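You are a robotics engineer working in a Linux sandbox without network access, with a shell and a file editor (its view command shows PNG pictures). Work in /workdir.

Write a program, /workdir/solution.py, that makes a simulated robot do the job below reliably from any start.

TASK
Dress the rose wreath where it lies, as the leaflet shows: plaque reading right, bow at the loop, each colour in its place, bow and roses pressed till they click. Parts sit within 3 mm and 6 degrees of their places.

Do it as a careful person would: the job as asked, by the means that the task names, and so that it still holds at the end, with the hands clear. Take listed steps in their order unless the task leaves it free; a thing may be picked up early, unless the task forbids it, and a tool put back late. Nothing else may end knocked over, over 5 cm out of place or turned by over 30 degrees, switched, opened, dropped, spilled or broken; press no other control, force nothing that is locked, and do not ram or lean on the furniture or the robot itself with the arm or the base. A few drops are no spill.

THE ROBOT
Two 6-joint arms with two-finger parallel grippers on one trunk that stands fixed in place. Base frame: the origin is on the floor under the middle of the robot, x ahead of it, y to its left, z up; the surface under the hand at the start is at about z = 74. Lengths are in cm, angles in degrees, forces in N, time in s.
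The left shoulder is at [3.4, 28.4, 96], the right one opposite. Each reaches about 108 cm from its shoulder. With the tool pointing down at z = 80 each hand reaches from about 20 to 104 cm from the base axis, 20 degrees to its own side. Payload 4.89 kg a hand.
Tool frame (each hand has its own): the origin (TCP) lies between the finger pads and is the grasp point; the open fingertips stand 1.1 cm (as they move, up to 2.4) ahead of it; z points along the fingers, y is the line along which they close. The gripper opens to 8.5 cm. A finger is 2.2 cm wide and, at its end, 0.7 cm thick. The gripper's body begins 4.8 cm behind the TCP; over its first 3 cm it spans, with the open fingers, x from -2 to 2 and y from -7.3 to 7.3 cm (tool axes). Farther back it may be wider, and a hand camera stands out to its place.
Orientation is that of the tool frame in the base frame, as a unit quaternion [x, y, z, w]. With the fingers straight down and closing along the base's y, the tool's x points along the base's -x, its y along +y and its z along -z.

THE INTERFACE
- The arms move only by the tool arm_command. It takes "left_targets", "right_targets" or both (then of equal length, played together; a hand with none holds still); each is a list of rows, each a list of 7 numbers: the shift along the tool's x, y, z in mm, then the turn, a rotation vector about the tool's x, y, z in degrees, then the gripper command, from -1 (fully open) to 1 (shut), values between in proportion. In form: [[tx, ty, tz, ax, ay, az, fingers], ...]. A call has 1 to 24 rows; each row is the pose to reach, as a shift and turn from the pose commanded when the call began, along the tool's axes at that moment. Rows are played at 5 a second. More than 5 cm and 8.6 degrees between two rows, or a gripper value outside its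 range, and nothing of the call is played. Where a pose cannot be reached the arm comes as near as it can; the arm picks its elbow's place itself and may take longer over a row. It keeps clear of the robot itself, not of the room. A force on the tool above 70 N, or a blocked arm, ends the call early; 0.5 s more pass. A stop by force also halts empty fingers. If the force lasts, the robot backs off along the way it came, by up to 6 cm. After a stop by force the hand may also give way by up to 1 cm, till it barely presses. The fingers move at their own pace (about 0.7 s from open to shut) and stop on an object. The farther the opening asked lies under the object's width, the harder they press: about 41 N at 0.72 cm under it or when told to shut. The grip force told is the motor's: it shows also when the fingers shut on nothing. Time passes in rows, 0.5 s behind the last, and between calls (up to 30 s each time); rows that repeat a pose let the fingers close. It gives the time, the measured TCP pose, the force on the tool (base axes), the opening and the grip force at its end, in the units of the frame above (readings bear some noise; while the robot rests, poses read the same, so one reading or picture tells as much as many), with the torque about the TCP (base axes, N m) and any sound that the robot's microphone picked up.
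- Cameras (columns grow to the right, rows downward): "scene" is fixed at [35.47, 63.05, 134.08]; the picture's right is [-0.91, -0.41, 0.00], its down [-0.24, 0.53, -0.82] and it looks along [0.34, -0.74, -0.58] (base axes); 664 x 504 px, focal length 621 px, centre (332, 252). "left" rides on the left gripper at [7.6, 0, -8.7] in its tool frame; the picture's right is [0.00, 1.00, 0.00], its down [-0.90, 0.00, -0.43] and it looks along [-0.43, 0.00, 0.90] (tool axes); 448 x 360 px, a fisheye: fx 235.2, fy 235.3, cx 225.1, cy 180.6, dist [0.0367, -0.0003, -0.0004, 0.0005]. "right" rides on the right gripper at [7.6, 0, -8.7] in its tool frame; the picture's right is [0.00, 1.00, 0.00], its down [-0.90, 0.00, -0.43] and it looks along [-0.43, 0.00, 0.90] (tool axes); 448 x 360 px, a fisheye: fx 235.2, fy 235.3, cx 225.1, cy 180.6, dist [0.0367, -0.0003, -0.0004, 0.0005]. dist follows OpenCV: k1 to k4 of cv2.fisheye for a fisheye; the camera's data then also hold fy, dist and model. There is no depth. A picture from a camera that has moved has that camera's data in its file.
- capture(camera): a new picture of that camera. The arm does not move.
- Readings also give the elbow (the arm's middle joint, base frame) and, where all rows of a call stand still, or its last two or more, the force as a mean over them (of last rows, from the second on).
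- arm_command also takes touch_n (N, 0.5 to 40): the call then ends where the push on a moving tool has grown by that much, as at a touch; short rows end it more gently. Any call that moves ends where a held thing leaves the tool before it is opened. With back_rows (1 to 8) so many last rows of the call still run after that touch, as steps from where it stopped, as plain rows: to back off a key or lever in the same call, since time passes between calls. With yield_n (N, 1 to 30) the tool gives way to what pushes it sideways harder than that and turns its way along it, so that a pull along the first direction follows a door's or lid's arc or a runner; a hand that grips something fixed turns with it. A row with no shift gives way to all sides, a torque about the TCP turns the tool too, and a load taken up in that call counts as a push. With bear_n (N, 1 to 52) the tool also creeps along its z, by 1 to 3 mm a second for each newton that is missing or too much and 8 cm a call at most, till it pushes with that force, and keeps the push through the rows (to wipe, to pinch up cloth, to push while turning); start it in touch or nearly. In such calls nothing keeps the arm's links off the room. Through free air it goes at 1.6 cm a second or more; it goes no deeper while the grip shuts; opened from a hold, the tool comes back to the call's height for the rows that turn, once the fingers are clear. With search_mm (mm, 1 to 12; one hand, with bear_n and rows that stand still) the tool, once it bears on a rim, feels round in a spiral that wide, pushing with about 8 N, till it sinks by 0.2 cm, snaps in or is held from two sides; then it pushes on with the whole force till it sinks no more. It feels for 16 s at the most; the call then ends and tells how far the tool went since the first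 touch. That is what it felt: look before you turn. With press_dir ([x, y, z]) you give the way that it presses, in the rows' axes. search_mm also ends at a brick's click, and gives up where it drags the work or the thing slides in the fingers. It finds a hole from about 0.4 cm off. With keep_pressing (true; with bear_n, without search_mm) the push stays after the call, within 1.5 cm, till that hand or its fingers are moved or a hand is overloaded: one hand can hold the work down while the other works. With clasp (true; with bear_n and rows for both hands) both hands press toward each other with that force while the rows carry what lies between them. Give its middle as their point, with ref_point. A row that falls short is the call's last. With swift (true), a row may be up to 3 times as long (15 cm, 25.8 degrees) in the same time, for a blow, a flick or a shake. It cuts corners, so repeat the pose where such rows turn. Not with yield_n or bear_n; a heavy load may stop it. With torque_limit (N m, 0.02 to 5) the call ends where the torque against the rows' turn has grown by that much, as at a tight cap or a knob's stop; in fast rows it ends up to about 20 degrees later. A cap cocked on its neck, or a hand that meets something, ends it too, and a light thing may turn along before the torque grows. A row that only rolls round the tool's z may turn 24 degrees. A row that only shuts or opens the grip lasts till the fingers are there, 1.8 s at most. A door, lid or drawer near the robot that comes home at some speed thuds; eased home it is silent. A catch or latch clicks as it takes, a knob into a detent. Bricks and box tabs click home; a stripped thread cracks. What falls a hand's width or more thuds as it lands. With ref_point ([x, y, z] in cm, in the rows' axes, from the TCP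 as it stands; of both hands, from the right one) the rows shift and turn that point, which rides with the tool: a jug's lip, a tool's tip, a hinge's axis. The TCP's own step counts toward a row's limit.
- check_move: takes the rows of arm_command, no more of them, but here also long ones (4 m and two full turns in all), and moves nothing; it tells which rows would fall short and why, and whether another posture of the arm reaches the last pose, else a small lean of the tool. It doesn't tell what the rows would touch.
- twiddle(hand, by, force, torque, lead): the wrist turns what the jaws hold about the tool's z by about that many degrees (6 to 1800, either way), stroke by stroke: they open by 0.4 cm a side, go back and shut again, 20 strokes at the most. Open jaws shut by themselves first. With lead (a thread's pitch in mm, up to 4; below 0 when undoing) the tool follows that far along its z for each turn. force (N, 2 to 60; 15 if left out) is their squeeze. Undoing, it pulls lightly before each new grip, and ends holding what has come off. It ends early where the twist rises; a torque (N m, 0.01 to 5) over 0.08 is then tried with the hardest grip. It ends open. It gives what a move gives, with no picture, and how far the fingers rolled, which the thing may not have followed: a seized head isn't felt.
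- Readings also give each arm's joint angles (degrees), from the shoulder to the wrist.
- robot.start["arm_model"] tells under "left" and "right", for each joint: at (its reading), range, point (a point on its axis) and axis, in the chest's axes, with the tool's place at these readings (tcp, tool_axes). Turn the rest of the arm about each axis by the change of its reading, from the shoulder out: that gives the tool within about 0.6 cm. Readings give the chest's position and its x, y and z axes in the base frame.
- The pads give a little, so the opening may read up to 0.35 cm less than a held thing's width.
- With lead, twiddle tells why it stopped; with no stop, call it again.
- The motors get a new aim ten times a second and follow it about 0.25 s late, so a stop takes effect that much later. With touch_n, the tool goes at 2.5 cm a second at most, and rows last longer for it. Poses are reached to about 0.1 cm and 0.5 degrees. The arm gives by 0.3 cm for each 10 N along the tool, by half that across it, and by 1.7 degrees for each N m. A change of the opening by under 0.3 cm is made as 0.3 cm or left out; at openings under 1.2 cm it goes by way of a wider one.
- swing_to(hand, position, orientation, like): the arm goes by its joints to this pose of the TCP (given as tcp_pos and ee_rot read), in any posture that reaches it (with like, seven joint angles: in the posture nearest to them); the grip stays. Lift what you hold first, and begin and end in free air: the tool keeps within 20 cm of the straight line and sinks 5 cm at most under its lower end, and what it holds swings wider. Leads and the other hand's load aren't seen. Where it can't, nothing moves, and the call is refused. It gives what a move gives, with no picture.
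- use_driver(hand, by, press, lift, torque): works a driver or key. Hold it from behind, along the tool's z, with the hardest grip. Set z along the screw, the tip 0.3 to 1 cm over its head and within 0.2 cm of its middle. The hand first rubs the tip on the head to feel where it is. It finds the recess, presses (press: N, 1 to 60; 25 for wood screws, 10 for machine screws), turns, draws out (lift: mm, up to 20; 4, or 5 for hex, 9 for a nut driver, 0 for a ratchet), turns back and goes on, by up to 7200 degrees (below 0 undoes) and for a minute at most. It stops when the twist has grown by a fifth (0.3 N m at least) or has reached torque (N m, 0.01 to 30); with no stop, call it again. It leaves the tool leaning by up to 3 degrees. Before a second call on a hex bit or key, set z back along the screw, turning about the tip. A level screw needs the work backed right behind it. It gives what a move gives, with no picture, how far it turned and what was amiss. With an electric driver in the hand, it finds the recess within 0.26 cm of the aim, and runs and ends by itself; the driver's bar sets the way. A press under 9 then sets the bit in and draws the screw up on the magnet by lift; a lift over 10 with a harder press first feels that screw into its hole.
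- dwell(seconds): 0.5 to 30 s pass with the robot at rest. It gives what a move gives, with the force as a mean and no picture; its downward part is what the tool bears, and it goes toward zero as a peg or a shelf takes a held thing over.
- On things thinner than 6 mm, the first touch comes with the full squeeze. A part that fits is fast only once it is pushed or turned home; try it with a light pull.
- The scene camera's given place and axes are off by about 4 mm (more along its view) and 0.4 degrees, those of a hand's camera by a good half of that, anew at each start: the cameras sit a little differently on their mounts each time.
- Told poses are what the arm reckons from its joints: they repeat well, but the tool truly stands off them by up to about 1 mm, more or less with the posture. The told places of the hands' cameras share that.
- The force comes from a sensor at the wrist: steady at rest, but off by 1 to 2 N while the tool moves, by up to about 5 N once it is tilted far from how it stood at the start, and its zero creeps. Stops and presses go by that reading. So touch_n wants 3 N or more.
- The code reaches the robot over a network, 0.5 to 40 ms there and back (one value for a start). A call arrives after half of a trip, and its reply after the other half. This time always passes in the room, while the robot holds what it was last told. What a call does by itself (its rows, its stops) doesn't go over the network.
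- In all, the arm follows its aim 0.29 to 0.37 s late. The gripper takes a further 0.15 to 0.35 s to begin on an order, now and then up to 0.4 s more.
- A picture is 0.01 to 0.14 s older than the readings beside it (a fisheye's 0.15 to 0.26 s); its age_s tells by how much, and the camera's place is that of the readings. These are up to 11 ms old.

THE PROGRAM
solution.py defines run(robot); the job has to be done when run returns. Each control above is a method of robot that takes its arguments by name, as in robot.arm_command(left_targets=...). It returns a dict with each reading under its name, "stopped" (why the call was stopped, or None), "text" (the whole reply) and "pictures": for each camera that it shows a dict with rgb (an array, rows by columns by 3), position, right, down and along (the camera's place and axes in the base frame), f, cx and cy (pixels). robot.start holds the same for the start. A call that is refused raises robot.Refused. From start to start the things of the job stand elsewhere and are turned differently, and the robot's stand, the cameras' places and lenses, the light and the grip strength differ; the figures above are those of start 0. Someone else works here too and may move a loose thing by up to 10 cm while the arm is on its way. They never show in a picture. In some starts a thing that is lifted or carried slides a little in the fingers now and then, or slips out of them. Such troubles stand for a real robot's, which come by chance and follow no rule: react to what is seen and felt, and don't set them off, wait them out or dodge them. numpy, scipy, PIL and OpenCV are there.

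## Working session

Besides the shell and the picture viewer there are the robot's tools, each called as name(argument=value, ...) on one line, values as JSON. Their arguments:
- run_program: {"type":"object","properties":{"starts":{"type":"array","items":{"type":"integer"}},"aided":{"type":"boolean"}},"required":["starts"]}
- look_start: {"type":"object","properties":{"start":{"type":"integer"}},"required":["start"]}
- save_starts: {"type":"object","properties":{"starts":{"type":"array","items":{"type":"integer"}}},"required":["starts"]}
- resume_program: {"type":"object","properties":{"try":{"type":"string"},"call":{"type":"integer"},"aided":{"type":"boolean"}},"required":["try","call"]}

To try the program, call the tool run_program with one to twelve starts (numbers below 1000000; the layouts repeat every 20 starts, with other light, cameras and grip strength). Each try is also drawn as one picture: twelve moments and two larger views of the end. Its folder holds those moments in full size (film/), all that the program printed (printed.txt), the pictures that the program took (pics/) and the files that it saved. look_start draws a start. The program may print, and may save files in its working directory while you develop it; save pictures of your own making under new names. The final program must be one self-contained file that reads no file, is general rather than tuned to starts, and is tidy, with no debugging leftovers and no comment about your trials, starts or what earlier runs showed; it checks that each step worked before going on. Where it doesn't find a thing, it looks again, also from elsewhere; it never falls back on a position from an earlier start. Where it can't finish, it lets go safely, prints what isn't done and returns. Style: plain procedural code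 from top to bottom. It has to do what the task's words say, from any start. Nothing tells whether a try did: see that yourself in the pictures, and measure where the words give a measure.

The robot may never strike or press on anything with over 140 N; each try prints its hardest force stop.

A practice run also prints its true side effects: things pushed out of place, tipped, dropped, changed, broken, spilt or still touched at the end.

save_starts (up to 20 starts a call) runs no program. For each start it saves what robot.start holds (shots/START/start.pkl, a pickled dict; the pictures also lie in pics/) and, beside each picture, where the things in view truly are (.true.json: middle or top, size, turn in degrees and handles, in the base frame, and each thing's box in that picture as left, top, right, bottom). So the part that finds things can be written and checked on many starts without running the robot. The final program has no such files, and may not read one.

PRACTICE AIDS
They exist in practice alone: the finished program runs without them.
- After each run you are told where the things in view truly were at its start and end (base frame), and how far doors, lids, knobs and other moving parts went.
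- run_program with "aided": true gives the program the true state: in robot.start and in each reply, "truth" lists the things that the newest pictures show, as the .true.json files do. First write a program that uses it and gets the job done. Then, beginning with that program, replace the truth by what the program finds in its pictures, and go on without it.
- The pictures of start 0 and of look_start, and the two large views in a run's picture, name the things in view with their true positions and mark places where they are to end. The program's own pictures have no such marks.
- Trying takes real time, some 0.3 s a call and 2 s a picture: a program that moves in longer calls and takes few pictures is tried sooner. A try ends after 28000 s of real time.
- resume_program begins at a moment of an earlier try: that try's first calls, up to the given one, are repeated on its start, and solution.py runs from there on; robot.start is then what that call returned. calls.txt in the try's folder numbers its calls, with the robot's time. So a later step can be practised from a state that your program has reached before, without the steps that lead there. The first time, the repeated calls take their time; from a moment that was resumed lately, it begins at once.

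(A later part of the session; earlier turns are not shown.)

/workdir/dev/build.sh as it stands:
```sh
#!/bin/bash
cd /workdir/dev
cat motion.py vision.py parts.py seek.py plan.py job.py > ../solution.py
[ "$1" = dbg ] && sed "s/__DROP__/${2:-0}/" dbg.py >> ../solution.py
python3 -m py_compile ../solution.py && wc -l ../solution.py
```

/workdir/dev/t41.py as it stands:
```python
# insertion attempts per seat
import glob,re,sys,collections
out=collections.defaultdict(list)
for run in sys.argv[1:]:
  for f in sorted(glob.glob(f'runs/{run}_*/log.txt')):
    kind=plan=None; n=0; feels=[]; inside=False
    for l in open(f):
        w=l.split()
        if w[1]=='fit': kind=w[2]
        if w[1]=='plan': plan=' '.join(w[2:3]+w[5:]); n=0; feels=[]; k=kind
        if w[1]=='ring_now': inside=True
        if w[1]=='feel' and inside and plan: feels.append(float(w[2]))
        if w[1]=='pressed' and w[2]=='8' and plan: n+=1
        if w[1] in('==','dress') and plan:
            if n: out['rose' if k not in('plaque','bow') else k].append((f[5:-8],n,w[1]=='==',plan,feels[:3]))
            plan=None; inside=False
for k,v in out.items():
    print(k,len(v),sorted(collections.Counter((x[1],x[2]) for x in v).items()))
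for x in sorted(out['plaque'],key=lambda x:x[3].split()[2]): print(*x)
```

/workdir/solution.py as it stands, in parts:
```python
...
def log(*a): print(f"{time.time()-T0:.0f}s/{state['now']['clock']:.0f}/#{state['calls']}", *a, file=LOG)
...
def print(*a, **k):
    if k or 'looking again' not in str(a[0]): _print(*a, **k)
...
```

run_program(starts=[52,53,54,55,56,57,58,59,65,67,68,69], aided=true)

```text
start 52: the program ran to its end; ended at 1346 s after 741 calls; force stops 0; side effects: none; picture: runs/022_start52/film.png
truly, at the start (base frame, cm): welcome plaque middle [83.7, -16.4, 75.5], turned 6.0 degrees; pink wreath rose middle [61.0, -18.8, 76.2], turned 85.0 degrees; yellow wreath rose middle [64.4, 18.5, 76.5], turned -90.0 degrees; purple wreath rose middle [71.4, 24.5, 76.5], turned -90.0 degrees; pink wreath rose middle [74.8, 18.7, 75.8], turned 148.0 degrees; yellow wreath rose middle [71.4, -17.5, 76.5], turned -90.0 degrees; purple wreath rose middle [60.4, -9.7, 76.2], turned 11.0 degrees; pink wreath rose middle [57.9, 23.5, 75.4], turned 72.0 degrees; yellow wreath rose middle [71.4, -11.5, 76.5], turned -90.0 degrees; card bow middle [84.2, 20.9, 76.4], turned -48.0 degrees; wreath ring middle [72.3, 3.5, 75.5], turned -90.0 degrees; wreath project board middle [73.9, 3.5, 75.0], turned -90.0 degrees
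truly, at the end (base frame, cm): welcome plaque middle [70.9, 3.4, 76.1], turned -90.0 degrees; pink wreath rose middle [76.6, -1.2, 76.6], turned -135.0 degrees; yellow wreath rose middle [63.9, 5.9, 76.6], turned 16.0 degrees; purple wreath rose middle [67.1, 9.8, 76.6], turned -73.0 degrees; pink wreath rose middle [72.1, 10.8, 76.6], turned 77.0 degrees; yellow wreath rose middle [72.3, -3.8, 76.6], turned -14.0 degrees; purple wreath rose middle [67.3, -3.0, 76.6], turned -3.0 degrees; pink wreath rose middle [64.0, 0.8, 76.6], turned 135.0 degrees; yellow wreath rose middle [76.5, 8.3, 76.6], turned 180.0 degrees; card bow middle [77.3, 3.5, 76.4], turned -89.0 degrees; wreath ring middle [72.3, 3.5, 75.5], turned -89.0 degrees; wreath project board middle [73.9, 3.5, 75.0], turned -90.0 degrees
the wreath is dressed

start 53: the program ran to its end; ended at 849 s after 454 calls; force stops 0; side effects: none; picture: runs/022_start53/film.png
truly, at the start (base frame, cm): welcome plaque middle [80.9, -9.5, 75.8], turned -90.0 degrees; pink wreath rose middle [55.1, -10.2, 75.4], turned -117.0 degrees; yellow wreath rose middle [57.6, 14.5, 75.4], turned -111.0 degrees; purple wreath rose middle [71.4, 29.5, 76.5], turned -90.0 degrees; pink wreath rose middle [71.4, 23.5, 76.5], turned -90.0 degrees; yellow wreath rose middle [71.4, -12.5, 76.5], turned -90.0 degrees; purple wreath rose middle [56.0, 0.5, 75.4], turned -47.0 degrees; pink wreath rose middle [55.2, 31.0, 75.4], turned 117.0 degrees; yellow wreath rose middle [71.4, -6.5, 76.5], turned -90.0 degrees; card bow middle [79.9, 26.5, 76.2], turned -90.0 degrees; wreath ring middle [72.3, 8.5, 75.5], turned -90.0 degrees; wreath project board middle [73.9, 8.5, 75.0], turned -90.0 degrees
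truly, at the end (base frame, cm): welcome plaque middle [70.8, 8.3, 76.1], turned -90.0 degrees; pink wreath rose middle [63.9, 5.9, 76.6], turned -69.0 degrees; yellow wreath rose middle [63.9, 10.9, 76.6], turned -155.0 degrees; purple wreath rose middle [67.2, 14.8, 76.6], turned -43.0 degrees; pink wreath rose middle [72.1, 15.7, 76.6], turned 105.0 degrees; yellow wreath rose middle [72.2, 1.1, 76.6], turned -32.0 degrees; purple wreath rose middle [67.2, 2.0, 76.6], turned -66.0 degrees; pink wreath rose middle [76.6, 3.7, 76.6], turned 170.0 degrees; yellow wreath rose middle [76.5, 13.2, 76.6], turned -61.0 degrees; card bow middle [77.3, 8.4, 76.4], turned -90.0 degrees; wreath ring middle [72.3, 8.4, 75.5], turned -90.0 degrees; wreath project board middle [73.9, 8.5, 75.0], turned -90.0 degrees
the wreath is dressed

start 54: the program ran to its end; ended at 1161 s after 614 calls; force stops 0; side effects: none; picture: runs/022_start54/film.png
truly, at the start (base frame, cm): welcome plaque middle [80.5, -8.7, 75.5], turned 55.0 degrees; pink wreath rose middle [60.0, -15.6, 76.2], turned -78.0 degrees; yellow wreath rose middle [52.9, 20.9, 75.4], turned -110.0 degrees; purple wreath rose middle [66.4, 29.5, 76.5], turned -90.0 degrees; pink wreath rose middle [66.4, 23.5, 76.5], turned -90.0 degrees; yellow wreath rose middle [66.4, -12.5, 76.5], turned -90.0 degrees; purple wreath rose middle [52.6, -10.1, 75.3], turned -99.0 degrees; pink wreath rose middle [59.4, 29.5, 76.5], turned -90.0 degrees; yellow wreath rose middle [69.8, -5.8, 76.2], turned 45.0 degrees; card bow middle [75.1, 30.8, 76.4], turned 3.0 degrees; wreath ring middle [67.3, 8.5, 75.5], turned -90.0 degrees; wreath project board middle [68.9, 8.5, 75.0], turned -90.0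 degrees; wreath leaflet middle [97.0, 13.0, 87.3], turned -90.0 degrees; floral paper pad middle [96.9, 62.0, 75.3], turned -97.0 degrees
truly, at the end (base frame, cm): welcome plaque middle [65.9, 8.3, 76.1], turned -90.0 degrees; pink wreath rose middle [58.9, 5.9, 76.6], turned -20.0 degrees; yellow wreath rose middle [58.9, 10.9, 76.6], turned 148.0 degrees; purple wreath rose middle [62.2, 14.8, 76.6], turned -179.0 degrees; pink wreath rose middle [67.1, 15.7, 76.6], turned -109.0 degrees; yellow wreath rose middle [67.2, 1.1, 76.6], turned -16.0 degrees; purple wreath rose middle [62.2, 2.0, 76.6], turned -124.0 degrees; pink wreath rose middle [71.5, 3.7, 76.6], turned -90.0 degrees; yellow wreath rose middle [71.5, 13.2, 76.6], turned 135.0 degrees; card bow middle [72.3, 8.4, 76.4], turned -90.0 degrees; wreath ring middle [67.3, 8.4, 75.5], turned -90.0 degrees; wreath project board middle [68.9, 8.5, 75.0], turned -90.0 degrees; wreath leaflet middle [97.0, 13.0, 87.3], turned -90.0 degrees; floral paper pad middle [96.9, 62.0, 75.3], turned -97.0 degrees
the wreath is dressed

start 55: the program ran to its end; ended at 1318 s after 698 calls; force stops 0; side effects: none; picture: runs/022_start55/film.png
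truly, at the start (base frame, cm): welcome plaque middle [77.2, 1.2, 75.5], turned 89.0 degrees; pink wreath rose middle [54.4, -12.5, 76.5], turned -90.0 degrees; yellow wreath rose middle [56.7, 20.7, 75.8], turned -5.0 degrees; purple wreath rose middle [61.4, 29.5, 76.5], turned -90.0 degrees; pink wreath rose middle [61.4, 23.5, 76.5], turned -90.0 degrees; yellow wreath rose middle [61.4, -12.5, 76.5], turned -90.0 degrees; purple wreath rose middle [50.4, -7.1, 76.2], turned 10.0 degrees; pink wreath rose middle [48.6, 31.2, 75.4], turned 127.0 degrees; yellow wreath rose middle [65.5, -5.0, 76.2], turned -67.0 degrees; card bow middle [72.9, 23.1, 76.4], turned -103.0 degrees; wreath ring middle [62.3, 8.5, 75.5], turned -90.0 degrees; wreath project board middle [63.9, 8.5, 75.0], turned -90.0 degrees; floral paper pad middle [91.9, 62.0, 75.3], turned -97.0 degrees; script paper pad middle [92.4, 62.5, 74.4], turned -86.0 degrees
truly, at the end (base frame, cm): welcome plaque middle [60.9, 8.6, 76.1], turned -90.0 degrees; pink wreath rose middle [54.0, 6.1, 76.6], turned -41.0 degrees; yellow wreath rose middle [66.6, 13.4, 76.6], turned 30.0 degrees; purple wreath rose middle [57.3, 2.2, 76.6], turned -140.0 degrees; pink wreath rose middle [62.2, 15.9, 76.6], turned -144.0 degrees; yellow wreath rose middle [62.2, 1.3, 76.6], turned -15.0 degrees; purple wreath rose middle [57.3, 15.0, 76.6], turned 76.0 degrees; pink wreath rose middle [66.6, 3.9, 76.6], turned -166.0 degrees; yellow wreath rose middle [54.0, 11.2, 76.6], turned -136.0 degrees; card bow middle [67.4, 8.6, 76.4], turned -90.0 degrees; wreath ring middle [62.4, 8.6, 75.5], turned -90.0 degrees; wreath project board middle [63.9, 8.5, 75.0], turned -90.0 degrees; floral paper pad middle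 [91.9, 62.0, 75.3], turned -97.0 degrees; script paper pad middle [92.4, 62.5, 74.4], turned -86.0 degrees
the wreath is dressed

start 56: the program ran to its end; ended at 1243 s after 673 calls; force stops 0; side effects: none; picture: runs/022_start56/film.png
truly, at the start (base frame, cm): welcome plaque middle [67.5, -12.3, 75.5], turned 101.0 degrees; pink wreath rose middle [52.8, -23.9, 76.2], turned 141.0 degrees; yellow wreath rose middle [47.6, 18.0, 75.3], turned 90.0 degrees; purple wreath rose middle [61.4, 24.5, 76.5], turned -90.0 degrees; pink wreath rose middle [61.4, 18.5, 76.5], turned -90.0 degrees; yellow wreath rose middle [61.4, -17.5, 76.5], turned -90.0 degrees; purple wreath rose middle [45.5, -14.3, 75.4], turned -15.0 degrees; pink wreath rose middle [46.6, 24.3, 75.4], turned -147.0 degrees; yellow wreath rose middle [61.4, -11.5, 76.5], turned -90.0 degrees; card bow middle [67.8, 25.7, 75.9], turned 139.0 degrees; wreath ring middle [62.3, 3.5, 75.5], turned -90.0 degrees; wreath project board middle [63.9, 3.5, 75.0], turned -90.0 degrees; lace bobbin middle [94.4, -52.5, 78.5], turned 90.0 degrees; wreath leaflet middle [90.8, 2.9, 87.3], turned -88.0 degrees
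truly, at the end (base frame, cm): welcome plaque middle [60.9, 3.5, 76.1], turned -90.0 degrees; pink wreath rose middle [66.6, -1.2, 76.6], turned -145.0 degrees; yellow wreath rose middle [66.6, 8.3, 76.6], turned 21.0 degrees; purple wreath rose middle [57.3, -2.9, 76.6], turned 72.0 degrees; pink wreath rose middle [62.2, 10.9, 76.6], turned -119.0 degrees; yellow wreath rose middle [62.3, -3.7, 76.6], turned -136.0 degrees; purple wreath rose middle [57.2, 10.0, 76.6], turned -121.0 degrees; pink wreath rose middle [54.0, 1.0, 76.6], turned 145.0 degrees; yellow wreath rose middle [54.0, 6.1, 76.6], turned 8.0 degrees; card bow middle [67.3, 3.6, 76.4], turned -89.0 degrees; wreath ring middle [62.4, 3.6, 75.5], turned -90.0 degrees; wreath project board middle [63.9, 3.5, 75.0], turned -90.0 degrees; lace bobbin middle [94.4, -52.5, 78.5], turned 90.0 degrees; wreath leaflet middle [90.8, 2.9, 87.3], turned -88.0 degrees
the wreath is dressed

start 57: the program ran to its end; ended at 1156 s after 616 calls; force stops 0; side effects: none; picture: runs/022_start57/film.png
truly, at the start (base frame, cm): welcome plaque middle [79.7, -10.8, 75.5], turned -171.0 degrees; pink wreath rose middle [61.4, -20.7, 76.2], turned -52.0 degrees; yellow wreath rose middle [60.0, 18.0, 76.2], turned -114.0 degrees; purple wreath rose middle [71.4, 24.5, 76.5], turned -90.0 degrees; pink wreath rose middle [74.9, 18.2, 76.2], turned -71.0 degrees; yellow wreath rose middle [71.4, -17.5, 76.5], turned -90.0 degrees; purple wreath rose middle [56.1, -10.6, 75.4], turned 62.0 degrees; pink wreath rose middle [65.9, 27.6, 76.2], turned -21.0 degrees; yellow wreath rose middle [71.4, -11.5, 76.5], turned -90.0 degrees; card bow middle [88.0, 11.9, 75.9], turned 82.0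 degrees; wreath ring middle [72.3, 3.5, 75.5], turned -90.0 degrees; wreath project board middle [73.9, 3.5, 75.0], turned -90.0 degrees
truly, at the end (base frame, cm): welcome plaque middle [70.9, 3.4, 76.1], turned -91.0 degrees; pink wreath rose middle [76.5, -1.3, 76.6], turned -17.0 degrees; yellow wreath rose middle [76.6, 8.2, 76.6], turned -35.0 degrees; purple wreath rose middle [67.2, 9.9, 76.6], turned -29.0 degrees; pink wreath rose middle [72.2, 10.8, 76.6], turned -130.0 degrees; yellow wreath rose middle [72.1, -3.8, 76.6], turned -135.0 degrees; purple wreath rose middle [67.1, -2.9, 76.6], turned -175.0 degrees; pink wreath rose middle [63.9, 1.0, 76.6], turned -104.0 degrees; yellow wreath rose middle [63.9, 6.1, 76.6], turned 8.0 degrees; card bow middle [77.3, 3.5, 76.4], turned -91.0 degrees; wreath ring middle [72.3, 3.5, 75.5], turned -90.0 degrees; wreath project board middle [73.9, 3.5, 75.0], turned -90.0 degrees
the wreath is dressed

start 58: the program ran to its end; ended at 1422 s after 749 calls; force stops 0; side effects: none; picture: runs/022_start58/film.png
truly, at the start (base frame, cm): welcome plaque middle [77.1, -12.3, 75.5], turned -83.0 degrees; pink wreath rose middle [55.4, -18.9, 76.2], turned 145.0 degrees; yellow wreath rose middle [51.6, 22.9, 75.8], turned 25.0 degrees; purple wreath rose middle [61.4, 29.5, 76.5], turned -90.0 degrees; pink wreath rose middle [64.2, 23.1, 75.8], turned 87.0 degrees; yellow wreath rose middle [61.4, -12.5, 76.5], turned -90.0 degrees; purple wreath rose middle [49.5, -5.2, 76.2], turned -68.0 degrees; pink wreath rose middle [53.8, 34.9, 76.2], turned 65.0 degrees; yellow wreath rose middle [61.4, -6.5, 76.5], turned -90.0 degrees; card bow middle [76.2, 26.7, 75.9], turned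 -58.0 degrees; wreath project board middle [63.9, 8.5, 75.0], turned -90.0 degrees; wreath ring middle [62.3, 8.5, 75.5], turned -90.0 degrees; wreath leaflet middle [91.9, 5.4, 87.3], turned -91.0 degrees; floral paper pad middle [91.9, 62.0, 75.3], turned -97.0 degrees
truly, at the end (base frame, cm): welcome plaque middle [60.9, 8.6, 76.1], turned -91.0 degrees; pink wreath rose middle [53.9, 6.2, 76.6], turned -172.0 degrees; yellow wreath rose middle [66.6, 13.3, 76.6], turned -4.0 degrees; purple wreath rose middle [57.3, 15.1, 76.6], turned -90.0 degrees; pink wreath rose middle [62.3, 15.9, 76.6], turned -76.0 degrees; yellow wreath rose middle [62.1, 1.3, 76.6], turned 59.0 degrees; purple wreath rose middle [57.1, 2.3, 76.6], turned 75.0 degrees; pink wreath rose middle [66.5, 3.8, 76.6], turned -4.0 degrees; yellow wreath rose middle [54.0, 11.2, 76.6], turned -81.0 degrees; card bow middle [67.3, 8.5, 76.4], turned -91.0 degrees; wreath ring middle [62.3, 8.6, 75.5], turned -91.0 degrees; wreath project board middle [63.9, 8.5, 75.0], turned -90.0 degrees; wreath leaflet middle [91.9, 5.4, 87.3], turned -91.0 degrees; floral paper pad middle [91.9, 62.0, 75.3], turned -97.0 degrees
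the wreath is dressed

start 59: the program ran to its end; ended at 942 s after 480 calls; force stops 0; side effects: none; picture: runs/022_start59/film.png
truly, at the start (base frame, cm): welcome plaque middle [84.1, -11.4, 75.5], turned -174.0 degrees; pink wreath rose middle [59.4, -13.9, 76.2], turned -121.0 degrees; yellow wreath rose middle [60.4, 22.5, 76.2], turned -150.0 degrees; purple wreath rose middle [75.1, 29.6, 75.8], turned 81.0 degrees; pink wreath rose middle [71.4, 23.5, 76.5], turned -90.0 degrees; yellow wreath rose middle [71.4, -12.5, 76.5], turned -90.0 degrees; purple wreath rose middle [61.6, -7.4, 75.8], turned 161.0 degrees; pink wreath rose middle [59.2, 36.6, 76.2], turned 18.0 degrees; yellow wreath rose middle [75.0, -6.0, 75.8], turned -99.0 degrees; card bow middle [81.5, 30.0, 75.9], turned -151.0 degrees; wreath ring middle [72.3, 8.5, 75.5], turned -90.0 degrees; wreath project board middle [73.9, 8.5, 75.0], turned -90.0 degrees
truly, at the end (base frame, cm): welcome plaque middle [70.9, 8.4, 76.1], turned -90.0 degrees; pink wreath rose middle [63.9, 5.9, 76.6], turned -44.0 degrees; yellow wreath rose middle [63.9, 11.0, 76.6], turned -152.0 degrees; purple wreath rose middle [67.1, 14.9, 76.6], turned 91.0 degrees; pink wreath rose middle [72.1, 15.7, 76.6], turned -127.0 degrees; yellow wreath rose middle [72.1, 1.2, 76.6], turned -13.0 degrees; purple wreath rose middle [67.1, 2.0, 76.6], turned -62.0 degrees; pink wreath rose middle [76.5, 3.7, 76.6], turned 68.0 degrees; yellow wreath rose middle [76.5, 13.2, 76.6], turned -87.0 degrees; card bow middle [77.2, 8.5, 76.4], turned -90.0 degrees; wreath ring middle [72.3, 8.4, 75.5], turned -90.0 degrees; wreath project board middle [73.9, 8.5, 75.0], turned -90.0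 degrees
the wreath is dressed

start 65: the program ran to its end; ended at 1122 s after 597 calls; force stops 0; side effects: none; picture: runs/022_start65/film.png
truly, at the start (base frame, cm): welcome plaque middle [83.8, -14.8, 75.5], turned 124.0 degrees; pink wreath rose middle [64.4, -17.5, 76.5], turned -90.0 degrees; yellow wreath rose middle [57.8, 11.1, 75.4], turned 28.0 degrees; purple wreath rose middle [71.4, 24.5, 76.5], turned -90.0 degrees; pink wreath rose middle [71.4, 18.5, 76.5], turned -90.0 degrees; yellow wreath rose middle [71.4, -17.5, 76.5], turned -90.0 degrees; purple wreath rose middle [56.1, -15.7, 75.4], turned -32.0 degrees; pink wreath rose middle [59.6, 25.9, 76.2], turned 35.0 degrees; yellow wreath rose middle [74.6, -11.4, 75.8], turned -94.0 degrees; card bow middle [84.2, 19.3, 76.4], turned -103.0 degrees; wreath ring middle [72.3, 3.5, 75.5], turned -90.0 degrees; wreath project board middle [73.9, 3.5, 75.0], turned -90.0 degrees
truly, at the end (base frame, cm): welcome plaque middle [70.9, 3.5, 76.1], turned -91.0 degrees; pink wreath rose middle [76.5, -1.2, 76.6], turned 135.0 degrees; yellow wreath rose middle [76.6, 8.3, 76.6], turned -45.0 degrees; purple wreath rose middle [67.3, 10.0, 76.6], turned -41.0 degrees; pink wreath rose middle [72.3, 10.9, 76.6], turned 32.0 degrees; yellow wreath rose middle [72.1, -3.7, 76.6], turned 43.0 degrees; purple wreath rose middle [67.1, -2.8, 76.6], turned 94.0 degrees; pink wreath rose middle [63.9, 1.1, 76.6], turned 44.0 degrees; yellow wreath rose middle [64.0, 6.2, 76.6], turned -45.0 degrees; card bow middle [77.3, 3.5, 76.4], turned -91.0 degrees; wreath ring middle [72.3, 3.6, 75.5], turned -91.0 degrees; wreath project board middle [73.9, 3.5, 75.0], turned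 -90.0 degrees
the wreath is dressed

start 67: the program ran to its end; ended at 913 s after 489 calls; force stops 0; side effects: none; picture: runs/022_start67/film.png
truly, at the start (base frame, cm): welcome plaque middle [82.6, -4.3, 75.5], turned -101.0 degrees; pink wreath rose middle [56.5, -16.2, 76.2], turned 149.0 degrees; yellow wreath rose middle [52.4, 23.3, 75.4], turned 120.0 degrees; purple wreath rose middle [66.4, 29.5, 76.5], turned -90.0 degrees; pink wreath rose middle [66.4, 23.5, 76.5], turned -90.0 degrees; yellow wreath rose middle [66.4, -12.5, 76.5], turned -90.0 degrees; purple wreath rose middle [54.3, -6.9, 76.2], turned -116.0 degrees; pink wreath rose middle [58.6, 36.5, 76.2], turned -131.0 degrees; yellow wreath rose middle [73.0, -6.9, 76.2], turned 103.0 degrees; card bow middle [79.0, 25.8, 76.4], turned -56.0 degrees; wreath ring middle [67.3, 8.5, 75.5], turned -90.0 degrees; wreath project board middle [68.9, 8.5, 75.0], turned -90.0 degrees
truly, at the end (base frame, cm): welcome plaque middle [65.9, 8.4, 76.1], turned -90.0 degrees; pink wreath rose middle [59.0, 5.9, 76.6], turned 166.0 degrees; yellow wreath rose middle [58.9, 10.9, 76.6], turned 96.0 degrees; purple wreath rose middle [62.2, 14.8, 76.6], turned -31.0 degrees; pink wreath rose middle [67.1, 15.8, 76.6], turned -143.0 degrees; yellow wreath rose middle [67.3, 1.2, 76.6], turned 14.0 degrees; purple wreath rose middle [62.3, 2.0, 76.6], turned 172.0 degrees; pink wreath rose middle [71.6, 3.8, 76.6], turned -85.0 degrees; yellow wreath rose middle [71.5, 13.3, 76.6], turned -179.0 degrees; card bow middle [72.3, 8.5, 76.4], turned -89.0 degrees; wreath ring middle [67.4, 8.5, 75.5], turned -90.0 degrees; wreath project board middle [68.9, 8.5, 75.0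], turned -90.0 degrees
the wreath is dressed

start 68: the program ran to its end; ended at 1801 s after 1037 calls; force stops 0; side effects: none; picture: runs/022_start68/film.png
truly, at the start (base frame, cm): welcome plaque middle [79.1, -17.5, 75.5], turned -164.0 degrees; pink wreath rose middle [58.2, -25.3, 76.2], turned -112.0 degrees; yellow wreath rose middle [53.5, 18.7, 75.4], turned -164.0 degrees; purple wreath rose middle [66.4, 24.5, 76.5], turned -90.0 degrees; pink wreath rose middle [66.4, 18.5, 76.5], turned -90.0 degrees; yellow wreath rose middle [70.6, -18.2, 76.2], turned -110.0 degrees; purple wreath rose middle [59.4, -11.5, 76.5], turned -90.0 degrees; pink wreath rose middle [54.9, 24.3, 76.2], turned 162.0 degrees; yellow wreath rose middle [71.9, -9.5, 76.2], turned -105.0 degrees; card bow middle [79.2, 19.3, 75.9], turned -5.0 degrees; wreath ring middle [67.3, 3.5, 75.5], turned -90.0 degrees; wreath project board middle [68.9, 3.5, 75.0], turned -90.0 degrees
truly, at the end (base frame, cm): welcome plaque middle [65.9, 3.6, 76.1], turned -90.0 degrees; pink wreath rose middle [71.5, -1.1, 76.6], turned 30.0 degrees; yellow wreath rose middle [71.5, 8.4, 76.6], turned -148.0 degrees; purple wreath rose middle [62.2, 10.0, 76.6], turned -75.0 degrees; pink wreath rose middle [58.9, 1.1, 76.6], turned -166.0 degrees; yellow wreath rose middle [67.2, -3.7, 76.6], turned 42.0 degrees; purple wreath rose middle [62.2, -2.8, 76.6], turned -180.0 degrees; pink wreath rose middle [67.1, 10.9, 76.6], turned -166.0 degrees; yellow wreath rose middle [58.9, 6.1, 76.6], turned -30.0 degrees; card bow middle [72.3, 3.6, 76.4], turned -90.0 degrees; wreath ring middle [67.3, 3.6, 75.5], turned -90.0 degrees; wreath project board middle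 [68.9, 3.5, 75.0], turned -90.0 degrees
the wreath is dressed

start 69: the program ran to its end; ended at 1353 s after 719 calls; force stops 0; side effects: none; picture: runs/022_start69/film.png
truly, at the start (base frame, cm): welcome plaque middle [81.6, -17.1, 75.5], turned 11.0 degrees; pink wreath rose middle [64.8, -26.2, 76.2], turned -88.0 degrees; yellow wreath rose middle [57.6, 21.5, 75.3], turned -67.0 degrees; purple wreath rose middle [71.4, 24.5, 76.5], turned -90.0 degrees; pink wreath rose middle [71.4, 18.5, 76.5], turned -90.0 degrees; yellow wreath rose middle [71.4, -17.5, 76.5], turned -90.0 degrees; purple wreath rose middle [60.8, -11.5, 76.2], turned 134.0 degrees; pink wreath rose middle [64.4, 24.5, 76.5], turned -90.0 degrees; yellow wreath rose middle [71.4, -11.5, 76.5], turned -90.0 degrees; card bow middle [76.5, 24.5, 76.4], turned 72.0 degrees; wreath ring middle [72.3, 3.5, 75.5], turned -90.0 degrees; wreath project board middle [73.9, 3.5, 75.0], turned -90.0 degrees
truly, at the end (base frame, cm): welcome plaque middle [70.9, 3.4, 76.1], turned -90.0 degrees; pink wreath rose middle [76.5, -1.3, 76.6], turned 163.0 degrees; yellow wreath rose middle [76.6, 8.2, 76.6], turned -29.0 degrees; purple wreath rose middle [67.2, 9.9, 76.6], turned -25.0 degrees; pink wreath rose middle [63.9, 1.0, 76.6], turned -16.0 degrees; yellow wreath rose middle [63.9, 6.0, 76.6], turned -12.0 degrees; purple wreath rose middle [67.1, -2.9, 76.6], turned 90.0 degrees; pink wreath rose middle [72.2, 10.7, 76.6], turned -163.0 degrees; yellow wreath rose middle [72.1, -3.8, 76.6], turned 5.0 degrees; card bow middle [77.3, 3.4, 76.4], turned -89.0 degrees; wreath ring middle [72.3, 3.5, 75.5], turned -90.0 degrees; wreath project board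 middle [73.9, 3.5, 75.0], turned -90.0 degrees
the wreath is dressed
```

```bash
cd /workdir; python3 - <<'EOF'
import glob,collections
for f in sorted(glob.glob('runs/022_*/log.txt')):
    c=collections.Counter()
    for l in open(f):
        w=l.split()
        if w[1] in('dress','free_hands'): c[' '.join(w[3:])[-28:]]+=1
        if w[1]=='heard' and 'snap' not in l: c['heard '+' '.join(w[2:])[:30]]+=1
        if w[1]=='LOOKED': c['look']+=1
        if w[1]=='!!': c['reach']+=1
    print(f[5:-8],dict(c))
EOF
python3 dev/t41.py 022 | head -3; cd dev; python3 stats.py 022; ./build.sh; cd ..; python3 - <<'EOF'
import ast,re
src=open('solution.py').read(); tree=ast.parse(src)
names=[n.name for n in tree.body if isinstance(n,(ast.FunctionDef,ast.ClassDef))]
for n in tree.body:
    if isinstance(n,ast.Assign):
        for t in n.targets:
            names+=[x.id for x in ast.walk(t) if isinstance(x,ast.Name)]
loads=collections=__import__('collections').Counter(x.id for x in ast.walk(tree) if isinstance(x,ast.Name) and isinstance(x.ctx,ast.Load))
print('unused globals',[n for n in names if not loads[n]])
print('dupes',[n for n in set(names) if names.count(n)>1])
for f in ast.walk(tree):
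    if isinstance(f,ast.FunctionDef):
        st={x.id for x in ast.walk(f) if isinstance(x,ast.Name) and isinstance(x.ctx,ast.Store)}|{a.arg for a in f.args.args}
        ld={x.id for x in ast.walk(f) if isinstance(x,ast.Name) and isinstance(x.ctx,ast.Load)}
        if st-ld-{'_'}: print('unused local',f.name,st-ld-{'_'})
        if st&set(names): print('shadows',f.name,st&set(names))
print('state keys',sorted(set(re.findall(r'state\["(\w+)"\]',src))))
print('long',[(i+1,len(l)) for i,l in enumerate(src.splitlines()) if len(l)>130])
print(re.findall(r'.*(?:open\(|pickle|truth|print\().*',src))
EOF
```

```text
022_start52 {'fake drop': 8, 'pose is now the measured one': 2, 'look': 1}
022_start53 {'fake drop': 2, ' sits wrongly in the fingers': 1, 'look': 1}
022_start54 {'fake drop': 5, 'pose is now the measured one': 3, 'look': 1}
022_start55 {'pose is now the measured one': 4, 'fake drop': 5, 'he fingers closed on nothing': 1, 'reach': 2, ' hand cannot get to its goal': 1, 'look': 1}
022_start56 {'fake drop': 6, 'pose is now the measured one': 1, 'look': 1}
022_start57 {'pose is now the measured one': 6, 'fake drop': 2, 'look': 1}
022_start58 {'fake drop': 7, 'pose is now the measured one': 6, 'look': 1}
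022_start59 {'fake drop': 2, 'look': 1}
022_start65 {'fake drop': 4, 'the part is not where it was': 2, 'look': 1}
022_start67 {'fake drop': 3, 'look': 1}
022_start68 {'fake drop': 7, 'pose is now the measured one': 8, "thing is in the fingers' way": 6, 'the part lies badly': 2, 'the part is not where it was': 1, 'heard thud': 1, 'look': 1}
022_start69 {'pose is now the measured one': 2, 'fake drop': 9, 'look': 1}
plaque 12 [((1, True), 12)]
bow 12 [((1, True), 12)]
rose 96 [((1, True), 96)]
('bow', 'PINCH', 'ok') 1
('bow', 'RELAY', 'ok') 9
('bow', 'direct', 'ok') 20
('plaque', 'RELAY', 'ok') 9
('plaque', 'RELAY', 'the fingers closed on nothing') 1
('plaque', 'direct', 'lost in lift') 1
('plaque', 'direct', 'ok') 29
('rose', 'PINCH', 'lost in lift') 2
('rose', 'PINCH', 'ok') 8
('rose', 'PINCH', 'the part sits wrongly in the fingers') 1
('rose', 'RELAY', 'ok') 25
('rose', 'RELAY', "something is in the fingers' way") 6
('rose', 'direct', 'ok') 159
1477 ../solution.py
unused globals ['run']
dupes []
state keys ['arms', 'calls', 'cast', 'chest', 'chest_axes', 'detours', 'done', 'fix', 'heard', 'home', 'load', 'loose', 'now', 'opening', 'rest', 'ring', 'robot', 'snags', 'tried']
long [(771, 131), (777, 139), (834, 140), (905, 139), (913, 134), (915, 135), (963, 131), (1060, 134)]
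['            print(f"{kind}: {trouble}; looking again")', '        print("stopped:", reason)', '        print("the hands are not back:", reason)', '    print("not done: " + ", ".join(missing) if missing else "the wreath is dressed")']
```

```bash
cd /workdir; grep -B8 -A8 "cannot get" runs/022_start55/log.txt | grep -v "parts \[" | cut -c1-260 | sed 's/^[0-9]*s\///'; echo; grep -v "parts \[" runs/022_start68/log.txt | grep -B4 -A2 "dress TROUBLE something\|thud\|dress TROUBLE the part lies" | grep -v "take TROUBLE\|stir TROUBLE" | cut -c1-130 | sed 's/^[0-9]*s\///'
```

```text
147/#81 dress TROUBLE the fingers closed on nothing
169/#96 fit plaque [65.73  9.54 77.17] err [-0.07  0.04  0.17] tilt 159/157 yaw 160/-19.0 q 0.97
169/#96 plan left 0 True NONE
169/#96 plan left None RELAY c7.2 w0.5 lean 47+125 bite 0.30 shift -0.7
182/#100 took 0.6 25.1 cmd 0.0
189/#103 !! left  row 20 (row 20: the arm would meet the robot's body; short by 1.5 cm and 7.0 degrees)
190/#104 !! left  row 1 (row 1: the arm would meet the robot's body; short by 1.8 cm and 2.0 degrees)
191/#105 lay_down TROUBLE a hand cannot get to its goal
191/#105 dress TROUBLE a hand cannot get to its goal
202/#110 laid down
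221/#123 fit plaque [36.79 15.38 74.71] err [-0.01 -0.02  0.01] tilt 0/0 yaw -179/-179.0 q 0.90
221/#123 plan left 0 direct c0.1 w3.5 lean 0+0 bite 0.30 shift 0.0
231/#127 took 3.52 17.7 cmd 3.15
237/#130 FAKE DROP plaque [-3.7 -2.6  4.2]
237/#130 dress TROUBLE fake drop

304/#171 plan left 4 True NONE
304/#171 plan left None RELAY c1.1 w0.5 lean 1+54 bite 0.15 shift -0.7
311/#174 feel 1.92 [0.04 0.04]
311/#174 dress TROUBLE something is in the fingers' way
331/#189 fit pink [ 58.2  -25.38  76.18] err [ 0.   -0.08 -0.02] tilt 0/0 q 0.98
331/#189 plan right 2 direct c0.0 w3.3 lean 0+0 bite 0.60 shift 0.0
--
442/#248 plan left 4 True NONE
442/#248 plan left None RELAY c1.3 w0.5 lean 3+54 bite 0.15 shift 0.7
450/#251 feel 1.86 [ 0.01 -0.01]
450/#251 dress TROUBLE something is in the fingers' way
473/#266 fit pink [55.66 23.84 75.81] err [-0.04 -0.06  0.01] tilt 53/51 q 0.96
473/#266 plan left 4 True NONE
473/#266 plan left None RELAY c1.6 w0.5 lean 1+54 bite 0.15 shift -0.7
481/#269 feel 1.90 [0.02 0.01]
481/#269 dress TROUBLE something is in the fingers' way
501/#284 fit pink [66.28 18.51 76.49] err [-0.12  0.01 -0.01] tilt 0/0 q 0.97
501/#284 plan left 3 direct c0.0 w3.3 lean 0+0 bite 0.60 shift 0.0
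--
546/#306 pressed 8 z 78.52 3.28 6.0
549/#309 == done [0, 1, 2, 3]
557/#315 fit pink [55.66 23.85 75.77] err [-0.04  0.05 -0.03] tilt 55/51 q 0.97
570/#319 dress TROUBLE the part lies badly
602/#344 fit pink [56.05 22.65 75.69] err [-0.05 -0.05 -0.11] tilt 55/51 q 0.96
602/#344 plan left 4 True NONE
602/#344 plan left None RELAY c2.2 w0.5 lean 1+54 bite 0.15 shift 0.7
610/#347 feel 1.97 [ 0.01 -0.03]
610/#347 dress TROUBLE something is in the fingers' way
647/#374 fit pink [56.07 22.64 75.77] err [-0.03  0.04 -0.03] tilt 55/51 q 0.97
647/#374 plan left 4 True NONE
647/#374 plan left None RELAY c1.6 w0.5 lean 10+45 bite 0.15 shift -0.7
656/#377 feel 2.00 [ 0.03 -0.  ]
656/#377 dress TROUBLE something is in the fingers' way
691/#404 fit pink [56.03 22.6  75.8 ] err [-0.07  0.    0.  ] tilt 52/51 q 0.96
691/#404 plan left 4 True NONE
691/#404 plan left None RELAY c2.3 w0.5 lean 7+45 bite 0.15 shift -0.7
702/#407 feel 1.88 [0.03 0.01]
702/#407 dress TROUBLE something is in the fingers' way
735/#434 fit pink [56.05 22.57 75.73] err [ 0.05 -0.03 -0.07] tilt 53/51 q 0.96
749/#438 dress TROUBLE the part lies badly
780/#463 fit pink [56.11 21.97 75.74] err [ 0.01 -0.03 -0.06] tilt 58/51 q 0.95
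780/#463 plan left 4 True NONE
--
1658/#965 fit purple [62.78  1.66 76.31] err [-0.12  0.06 -0.09] tilt 142/150 q 0.87
1658/#965 plan left 9 True NONE
1658/#965 plan left None RELAY c2.1 w0.5 lean 34+108 bite 0.30 shift 0.7
1668/#969 took 0.59 22.5 cmd 0.0
1675/#972 heard thud
1675/#972 STOPPED stopped in row 18 (left hand): the held thing left the tool; the commanded pose is now the measured one
1675/#972 lay_down TROUBLE stopped in row 18 (left hand): the held thing left the tool; the commanded pose is now the measur
```

```bash
cd /workdir; python3 - <<'EOF'
import glob,re
R=[]
for f in sorted(glob.glob('runs/01[78]_*/log.txt')+glob.glob('runs/02[12]_*/log.txt')):
    L=open(f).read().splitlines(); kind=None
    for i,l in enumerate(L):
        w=l.split()
        if w[1]=='fit': kind=w[2]; tilt=re.search(r'tilt (\S+)',l).group(1)
        if w[1]=='plan' and 'w0.5' in l and 'RELAY' in l and 'plan' not in L[i+1]:
            nxt=[x.split(None,1)[1][:42] for x in L[i+1:i+3]]
            R.append(('rose' if kind not in('bow','plaque','wood') else kind,int(w[8].split('+')[1]),f[5:-8],tilt,' '.join(w[7:]),' | '.join(nxt)))
for r in sorted(R): print(*r)
EOF
```

```text
bow 120 018_start29 153/154 lean 33+120 bite 0.30 shift -0.7 took 0.61 22.1 cmd 0.0 | feel 0.15 [ 0.01 -0.  ]
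bow 135 017_start12 180/180 lean 45+135 bite 0.30 shift -0.7 took 0.61 31.7 cmd 0.0 | feel 3.05 [-0.   -0.06]
bow 135 017_start12 180/180 lean 45+135 bite 0.30 shift -0.7 took 0.61 32.3 cmd 0.0 | laid down
bow 135 017_start17 180/180 lean 45+135 bite 0.30 shift -0.7 took 0.59 30.4 cmd 0.0 | laid down
bow 135 017_start17 180/180 lean 45+135 bite 0.30 shift 0.7 took 0.59 30.3 cmd 0.0 | feel 0.17 [-0.04 -0.02]
bow 135 018_start24 180/180 lean 45+135 bite 0.30 shift 0.7 took 0.59 26.1 cmd 0.0 | feel 0.15 [-0.02 -0.02]
bow 135 018_start28 180/176 lean 45+135 bite 0.30 shift 0.7 took 0.6 35.7 cmd 0.0 | laid down
bow 135 018_start33 180/179 lean 45+135 bite 0.30 shift -0.7 took 0.6 23.6 cmd 0.0 | laid down
bow 135 018_start33 180/180 lean 45+135 bite 0.30 shift -0.7 took 0.6 24.0 cmd 0.0 | laid down
bow 135 018_start33 180/180 lean 45+135 bite 0.30 shift -0.7 took 0.6 24.3 cmd 0.0 | STOPPED stopped in row 4 (left hand): the 
bow 135 018_start33 180/180 lean 45+135 bite 0.30 shift 0.7 took 0.6 24.0 cmd 0.0 | laid down
bow 135 021_start42 180/180 lean 45+135 bite 0.30 shift -0.7 weight -2.10 | took 0.61 39.2 cmd 0.0
bow 135 021_start42 180/180 lean 45+135 bite 0.30 shift -0.7 weight 0.30 | took 0.61 38.8 cmd 0.0
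bow 135 021_start42 180/180 lean 45+135 bite 0.30 shift 0.7 weight -1.90 | took 0.61 39.8 cmd 0.0
bow 135 021_start42 180/180 lean 45+135 bite 0.30 shift 0.7 weight -2.00 | took 0.61 39.0 cmd 0.0
bow 135 022_start69 180/180 lean 45+135 bite 0.30 shift -0.7 took 0.61 40.7 cmd 0.0 | laid down
plaque 85 018_start39 103/90 lean 18+85 bite 0.30 shift 0.7 take TROUBLE the part has moved | dress TROUBLE the part has moved
plaque 85 018_start39 95/90 lean 10+85 bite 0.30 shift 0.7 take TROUBLE the part has moved | dress TROUBLE the part has moved
plaque 85 022_start59 93/90 lean 8+85 bite 0.30 shift 0.7 took 0.59 39.1 cmd 0.0 | laid down
plaque 95 018_start39 140/90 lean 45+95 bite 0.30 shift -0.7 take TROUBLE the part has moved | dress TROUBLE the part has moved
plaque 125 022_start55 159/157 lean 47+125 bite 0.30 shift -0.7 took 0.6 25.1 cmd 0.0 | !! left  row 20 (row 20: the arm would mee
plaque 130 022_start59 172/170 lean 44+130 bite 0.30 shift -0.7 took 0.59 38.9 cmd 0.0 | laid down
plaque 135 018_start39 180/180 lean 45+135 bite 0.30 shift 0.7 took 0.59 37.3 cmd 0.0 | laid down
plaque 135 022_start52 180/180 lean 45+135 bite 0.30 shift -0.7 took 0.61 42.7 cmd 0.0 | laid down
plaque 135 022_start55 180/180 lean 45+135 bite 0.30 shift -0.7 take TROUBLE the fingers closed on nothing | dress TROUBLE the fingers closed on nothin
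plaque 135 022_start56 180/180 lean 45+135 bite 0.30 shift -0.7 took 0.59 26.3 cmd 0.0 | laid down
plaque 135 022_start59 180/180 lean 45+135 bite 0.30 shift 0.7 took 0.59 38.8 cmd 0.0 | laid down
rose 45 022_start68 52/51 lean 7+45 bite 0.15 shift -0.7 feel 1.88 [0.03 0.01] | take TROUBLE something is in the fingers' 
rose 45 022_start68 55/51 lean 10+45 bite 0.15 shift -0.7 feel 2.00 [ 0.03 -0.  ] | take TROUBLE something is in the fingers' 
rose 54 022_start68 53/51 lean 1+54 bite 0.15 shift -0.7 feel 1.90 [0.02 0.01] | take TROUBLE something is in the fingers' 
rose 54 022_start68 55/51 lean 1+54 bite 0.15 shift -0.7 feel 1.92 [0.04 0.04] | take TROUBLE something is in the fingers' 
rose 54 022_start68 55/51 lean 1+54 bite 0.15 shift 0.7 feel 1.97 [ 0.01 -0.03] | take TROUBLE something is in the fingers' 
rose 54 022_start68 57/51 lean 3+54 bite 0.15 shift 0.7 feel 1.86 [ 0.01 -0.01] | take TROUBLE something is in the fingers' 
rose 72 017_start12 82/84 lean 17+72 bite 0.30 shift -0.7 took 0.61 32.1 cmd 0.0 | laid down
rose 90 017_start19 87/51 lean 3+90 bite 0.30 shift 0.7 feel 0.64 [ 0.04 -0.  ] | take TROUBLE something is in the fingers' 
rose 99 017_start19 101/51 lean 2+99 bite 0.30 shift -0.7 feel 0.38 [0.06 0.03] | take TROUBLE the fingers closed on nothing
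rose 99 022_start65 112/119 lean 13+99 bite 0.15 shift -0.7 took 0.6 20.1 cmd 0.0 | laid down
rose 108 017_start13 113/111 lean 5+108 bite 0.30 shift 0.7 took 0.59 36.9 cmd 0.0 | laid down
rose 108 017_start13 129/129 lean 21+108 bite 0.30 shift -0.7 took 0.59 37.1 cmd 0.0 | laid down
rose 108 017_start14 116/118 lean 8+108 bite 0.15 shift -0.7 took 0.59 31.7 cmd 0.0 | laid down
rose 108 017_start14 120/144 lean 12+108 bite 0.30 shift -0.7 took 0.59 31.1 cmd 0.0 | STOPPED stopped in row 8 (left hand): the 
rose 108 017_start14 142/144 lean 36+108 bite 0.30 shift 0.7 took 0.59 31.2 cmd 0.0 | laid down
rose 108 018_start24 145/147 lean 38+108 bite 0.30 shift 0.7 took 0.59 26.1 cmd 0.0 | laid down
rose 108 022_start56 121/123 lean 13+108 bite 0.15 shift -0.7 took 0.59 26.1 cmd 0.0 | laid down
rose 108 022_start56 135/143 lean 27+108 bite 0.30 shift -0.7 took 0.59 26.5 cmd 0.0 | laid down
rose 108 022_start65 123/116 lean 20+108 bite 0.30 shift 0.7 took 0.6 20.0 cmd 0.0 | laid down
rose 108 022_start68 142/150 lean 34+108 bite 0.30 shift 0.7 took 0.59 22.5 cmd 0.0 | heard thud
rose 135 017_start13 180/180 lean 45+135 bite 0.30 shift 0.7 took 0.59 37.7 cmd 0.0 | laid down
rose 135 017_start14 180/180 lean 45+135 bite 0.30 shift -0.7 took 0.59 31.1 cmd 0.0 | STOPPED stopped in row 11 (left hand): the
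rose 135 017_start14 180/180 lean 45+135 bite 0.30 shift -0.7 took 0.59 31.4 cmd 0.0 | laid down
rose 135 017_start14 180/180 lean 45+135 bite 0.30 shift -0.7 took 0.59 31.8 cmd 0.0 | laid down
rose 135 017_start16 180/168 lean 45+135 bite 0.30 shift 0.7 took 0.59 33.8 cmd 0.0 | laid down
rose 135 017_start16 180/180 lean 45+135 bite 0.30 shift -0.7 took 0.59 33.9 cmd 0.0 | laid down
rose 135 017_start16 180/180 lean 45+135 bite 0.30 shift 0.7 took 0.59 33.9 cmd 0.0 | laid down
rose 135 017_start17 180/180 lean 45+135 bite 0.30 shift -0.7 took 0.59 30.2 cmd 0.0 | laid down
rose 135 017_start18 180/180 lean 45+135 bite 0.30 shift -0.7 took 0.6 28.2 cmd 0.0 | laid down
rose 135 017_start18 180/180 lean 45+135 bite 0.30 shift 0.7 took 0.6 28.4 cmd 0.0 | laid down
rose 135 017_start19 180/180 lean 45+135 bite 0.30 shift -0.7 took 0.55 32.8 cmd 0.0 | !! left  row 6 (row 6: the arm would meet 
rose 135 018_start22 180/180 lean 45+135 bite 0.30 shift -0.7 took 0.6 39.7 cmd 0.0 | laid down
rose 135 018_start23 180/180 lean 45+135 bite 0.30 shift -0.7 took 0.6 36.3 cmd 0.0 | laid down
rose 135 018_start23 180/180 lean 45+135 bite 0.30 shift 0.7 took 0.56 36.2 cmd 0.0 | laid down
rose 135 018_start26 180/180 lean 45+135 bite 0.30 shift -0.7 took 0.6 28.4 cmd 0.0 | laid down
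rose 135 018_start26 180/180 lean 45+135 bite 0.30 shift 0.7 took 0.6 28.5 cmd 0.0 | laid down
rose 135 018_start27 180/180 lean 45+135 bite 0.30 shift -0.7 took 0.59 24.2 cmd 0.0 | laid down
rose 135 018_start28 180/180 lean 45+135 bite 0.30 shift -0.7 took 0.6 34.8 cmd 0.0 | laid down
rose 135 018_start28 180/180 lean 45+135 bite 0.30 shift -0.7 took 0.6 35.4 cmd 0.0 | laid down
rose 135 018_start28 180/180 lean 45+135 bite 0.30 shift -0.7 took 0.6 35.5 cmd 0.0 | laid down
rose 135 018_start28 180/180 lean 45+135 bite 0.30 shift 0.7 took 0.6 34.9 cmd 0.0 | STOPPED stopped in row 21 (left hand): the
rose 135 018_start32 180/180 lean 45+135 bite 0.30 shift 0.7 took 0.59 31.5 cmd 0.0 | laid down
rose 135 018_start32 180/180 lean 45+135 bite 0.30 shift 0.7 took 0.59 31.6 cmd 0.0 | laid down
rose 135 018_start33 180/180 lean 45+135 bite 0.30 shift -0.7 took 0.6 24.2 cmd 0.0 | STOPPED stopped in row 14 (left hand): the
rose 135 018_start33 180/180 lean 45+135 bite 0.30 shift -0.7 took 0.6 24.5 cmd 0.0 | laid down
rose 135 018_start33 180/180 lean 45+135 bite 0.30 shift 0.7 took 0.6 23.6 cmd 0.0 | laid down
rose 135 018_start39 180/180 lean 45+135 bite 0.30 shift -0.7 took 0.59 38.4 cmd 0.0 | laid down
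rose 135 018_start39 180/180 lean 45+135 bite 0.30 shift -0.7 took 0.59 38.8 cmd 0.0 | laid down
rose 135 018_start39 180/180 lean 45+135 bite 0.30 shift 0.7 took 0.59 37.6 cmd 0.0 | laid down
rose 135 018_start40 180/180 lean 45+135 bite 0.30 shift -0.7 took 0.61 36.6 cmd 0.0 | laid down
rose 135 018_start40 180/180 lean 45+135 bite 0.30 shift -0.7 took 0.61 37.0 cmd 0.0 | laid down
rose 135 018_start40 180/180 lean 45+135 bite 0.30 shift -0.7 took 0.61 37.2 cmd 0.0 | laid down
rose 135 021_start48 180/180 lean 45+135 bite 0.30 shift -0.7 weight -1.50 | took 0.6 39.3 cmd 0.0
rose 135 021_start60 180/180 lean 45+135 bite 0.30 shift -0.7 weight -1.20 | took 0.61 28.2 cmd 0.0
rose 135 022_start52 180/180 lean 45+135 bite 0.30 shift 0.7 took 0.61 43.1 cmd 0.0 | laid down
rose 135 022_start54 180/180 lean 45+135 bite 0.30 shift -0.7 took 0.6 22.5 cmd 0.0 | laid down
rose 135 022_start55 180/180 lean 45+135 bite 0.30 shift -0.7 took 0.6 25.4 cmd 0.0 | laid down
rose 135 022_start56 180/180 lean 45+135 bite 0.30 shift -0.7 took 0.59 26.3 cmd 0.0 | laid down
rose 135 022_start57 180/180 lean 45+135 bite 0.30 shift -0.7 took 0.6 18.9 cmd 0.0 | laid down
rose 135 022_start65 180/180 lean 45+135 bite 0.30 shift -0.7 took 0.6 20.3 cmd 0.0 | laid down
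rose 135 022_start65 180/180 lean 45+135 bite 0.30 shift 0.7 took 0.6 20.7 cmd 0.0 | laid down
rose 135 022_start67 180/180 lean 45+135 bite 0.30 shift -0.7 took 0.59 21.3 cmd 0.0 | laid down
rose 135 022_start68 180/180 lean 45+135 bite 0.30 shift -0.7 took 0.59 22.0 cmd 0.0 | laid down
rose 135 022_start68 180/180 lean 45+135 bite 0.30 shift -0.7 took 0.59 22.1 cmd 0.0 | laid down
rose 135 022_start68 180/180 lean 45+135 bite 0.30 shift -0.7 took 0.59 22.6 cmd 0.0 | laid down
rose 135 022_start69 180/180 lean 45+135 bite 0.30 shift -0.7 took 0.61 42.1 cmd 0.0 | laid down
wood 135 017_start12 180/180 lean 45+135 bite 0.30 shift -0.7 took 0.61 32.5 cmd 0.0 | laid down
wood 135 017_start12 180/180 lean 45+135 bite 0.30 shift 0.7 took 0.61 31.9 cmd 0.0 | laid down
wood 135 017_start14 180/180 lean 45+135 bite 0.30 shift 0.7 took 0.59 31.2 cmd 0.0 | laid down
wood 135 017_start16 180/180 lean 45+135 bite 0.30 shift -0.7 took 0.59 33.9 cmd 0.0 | STOPPED stopped in row 9 (right hand): the
wood 135 017_start19 180/180 lean 45+135 bite 0.30 shift -0.7 took 0.59 32.8 cmd 0.0 | laid down
```

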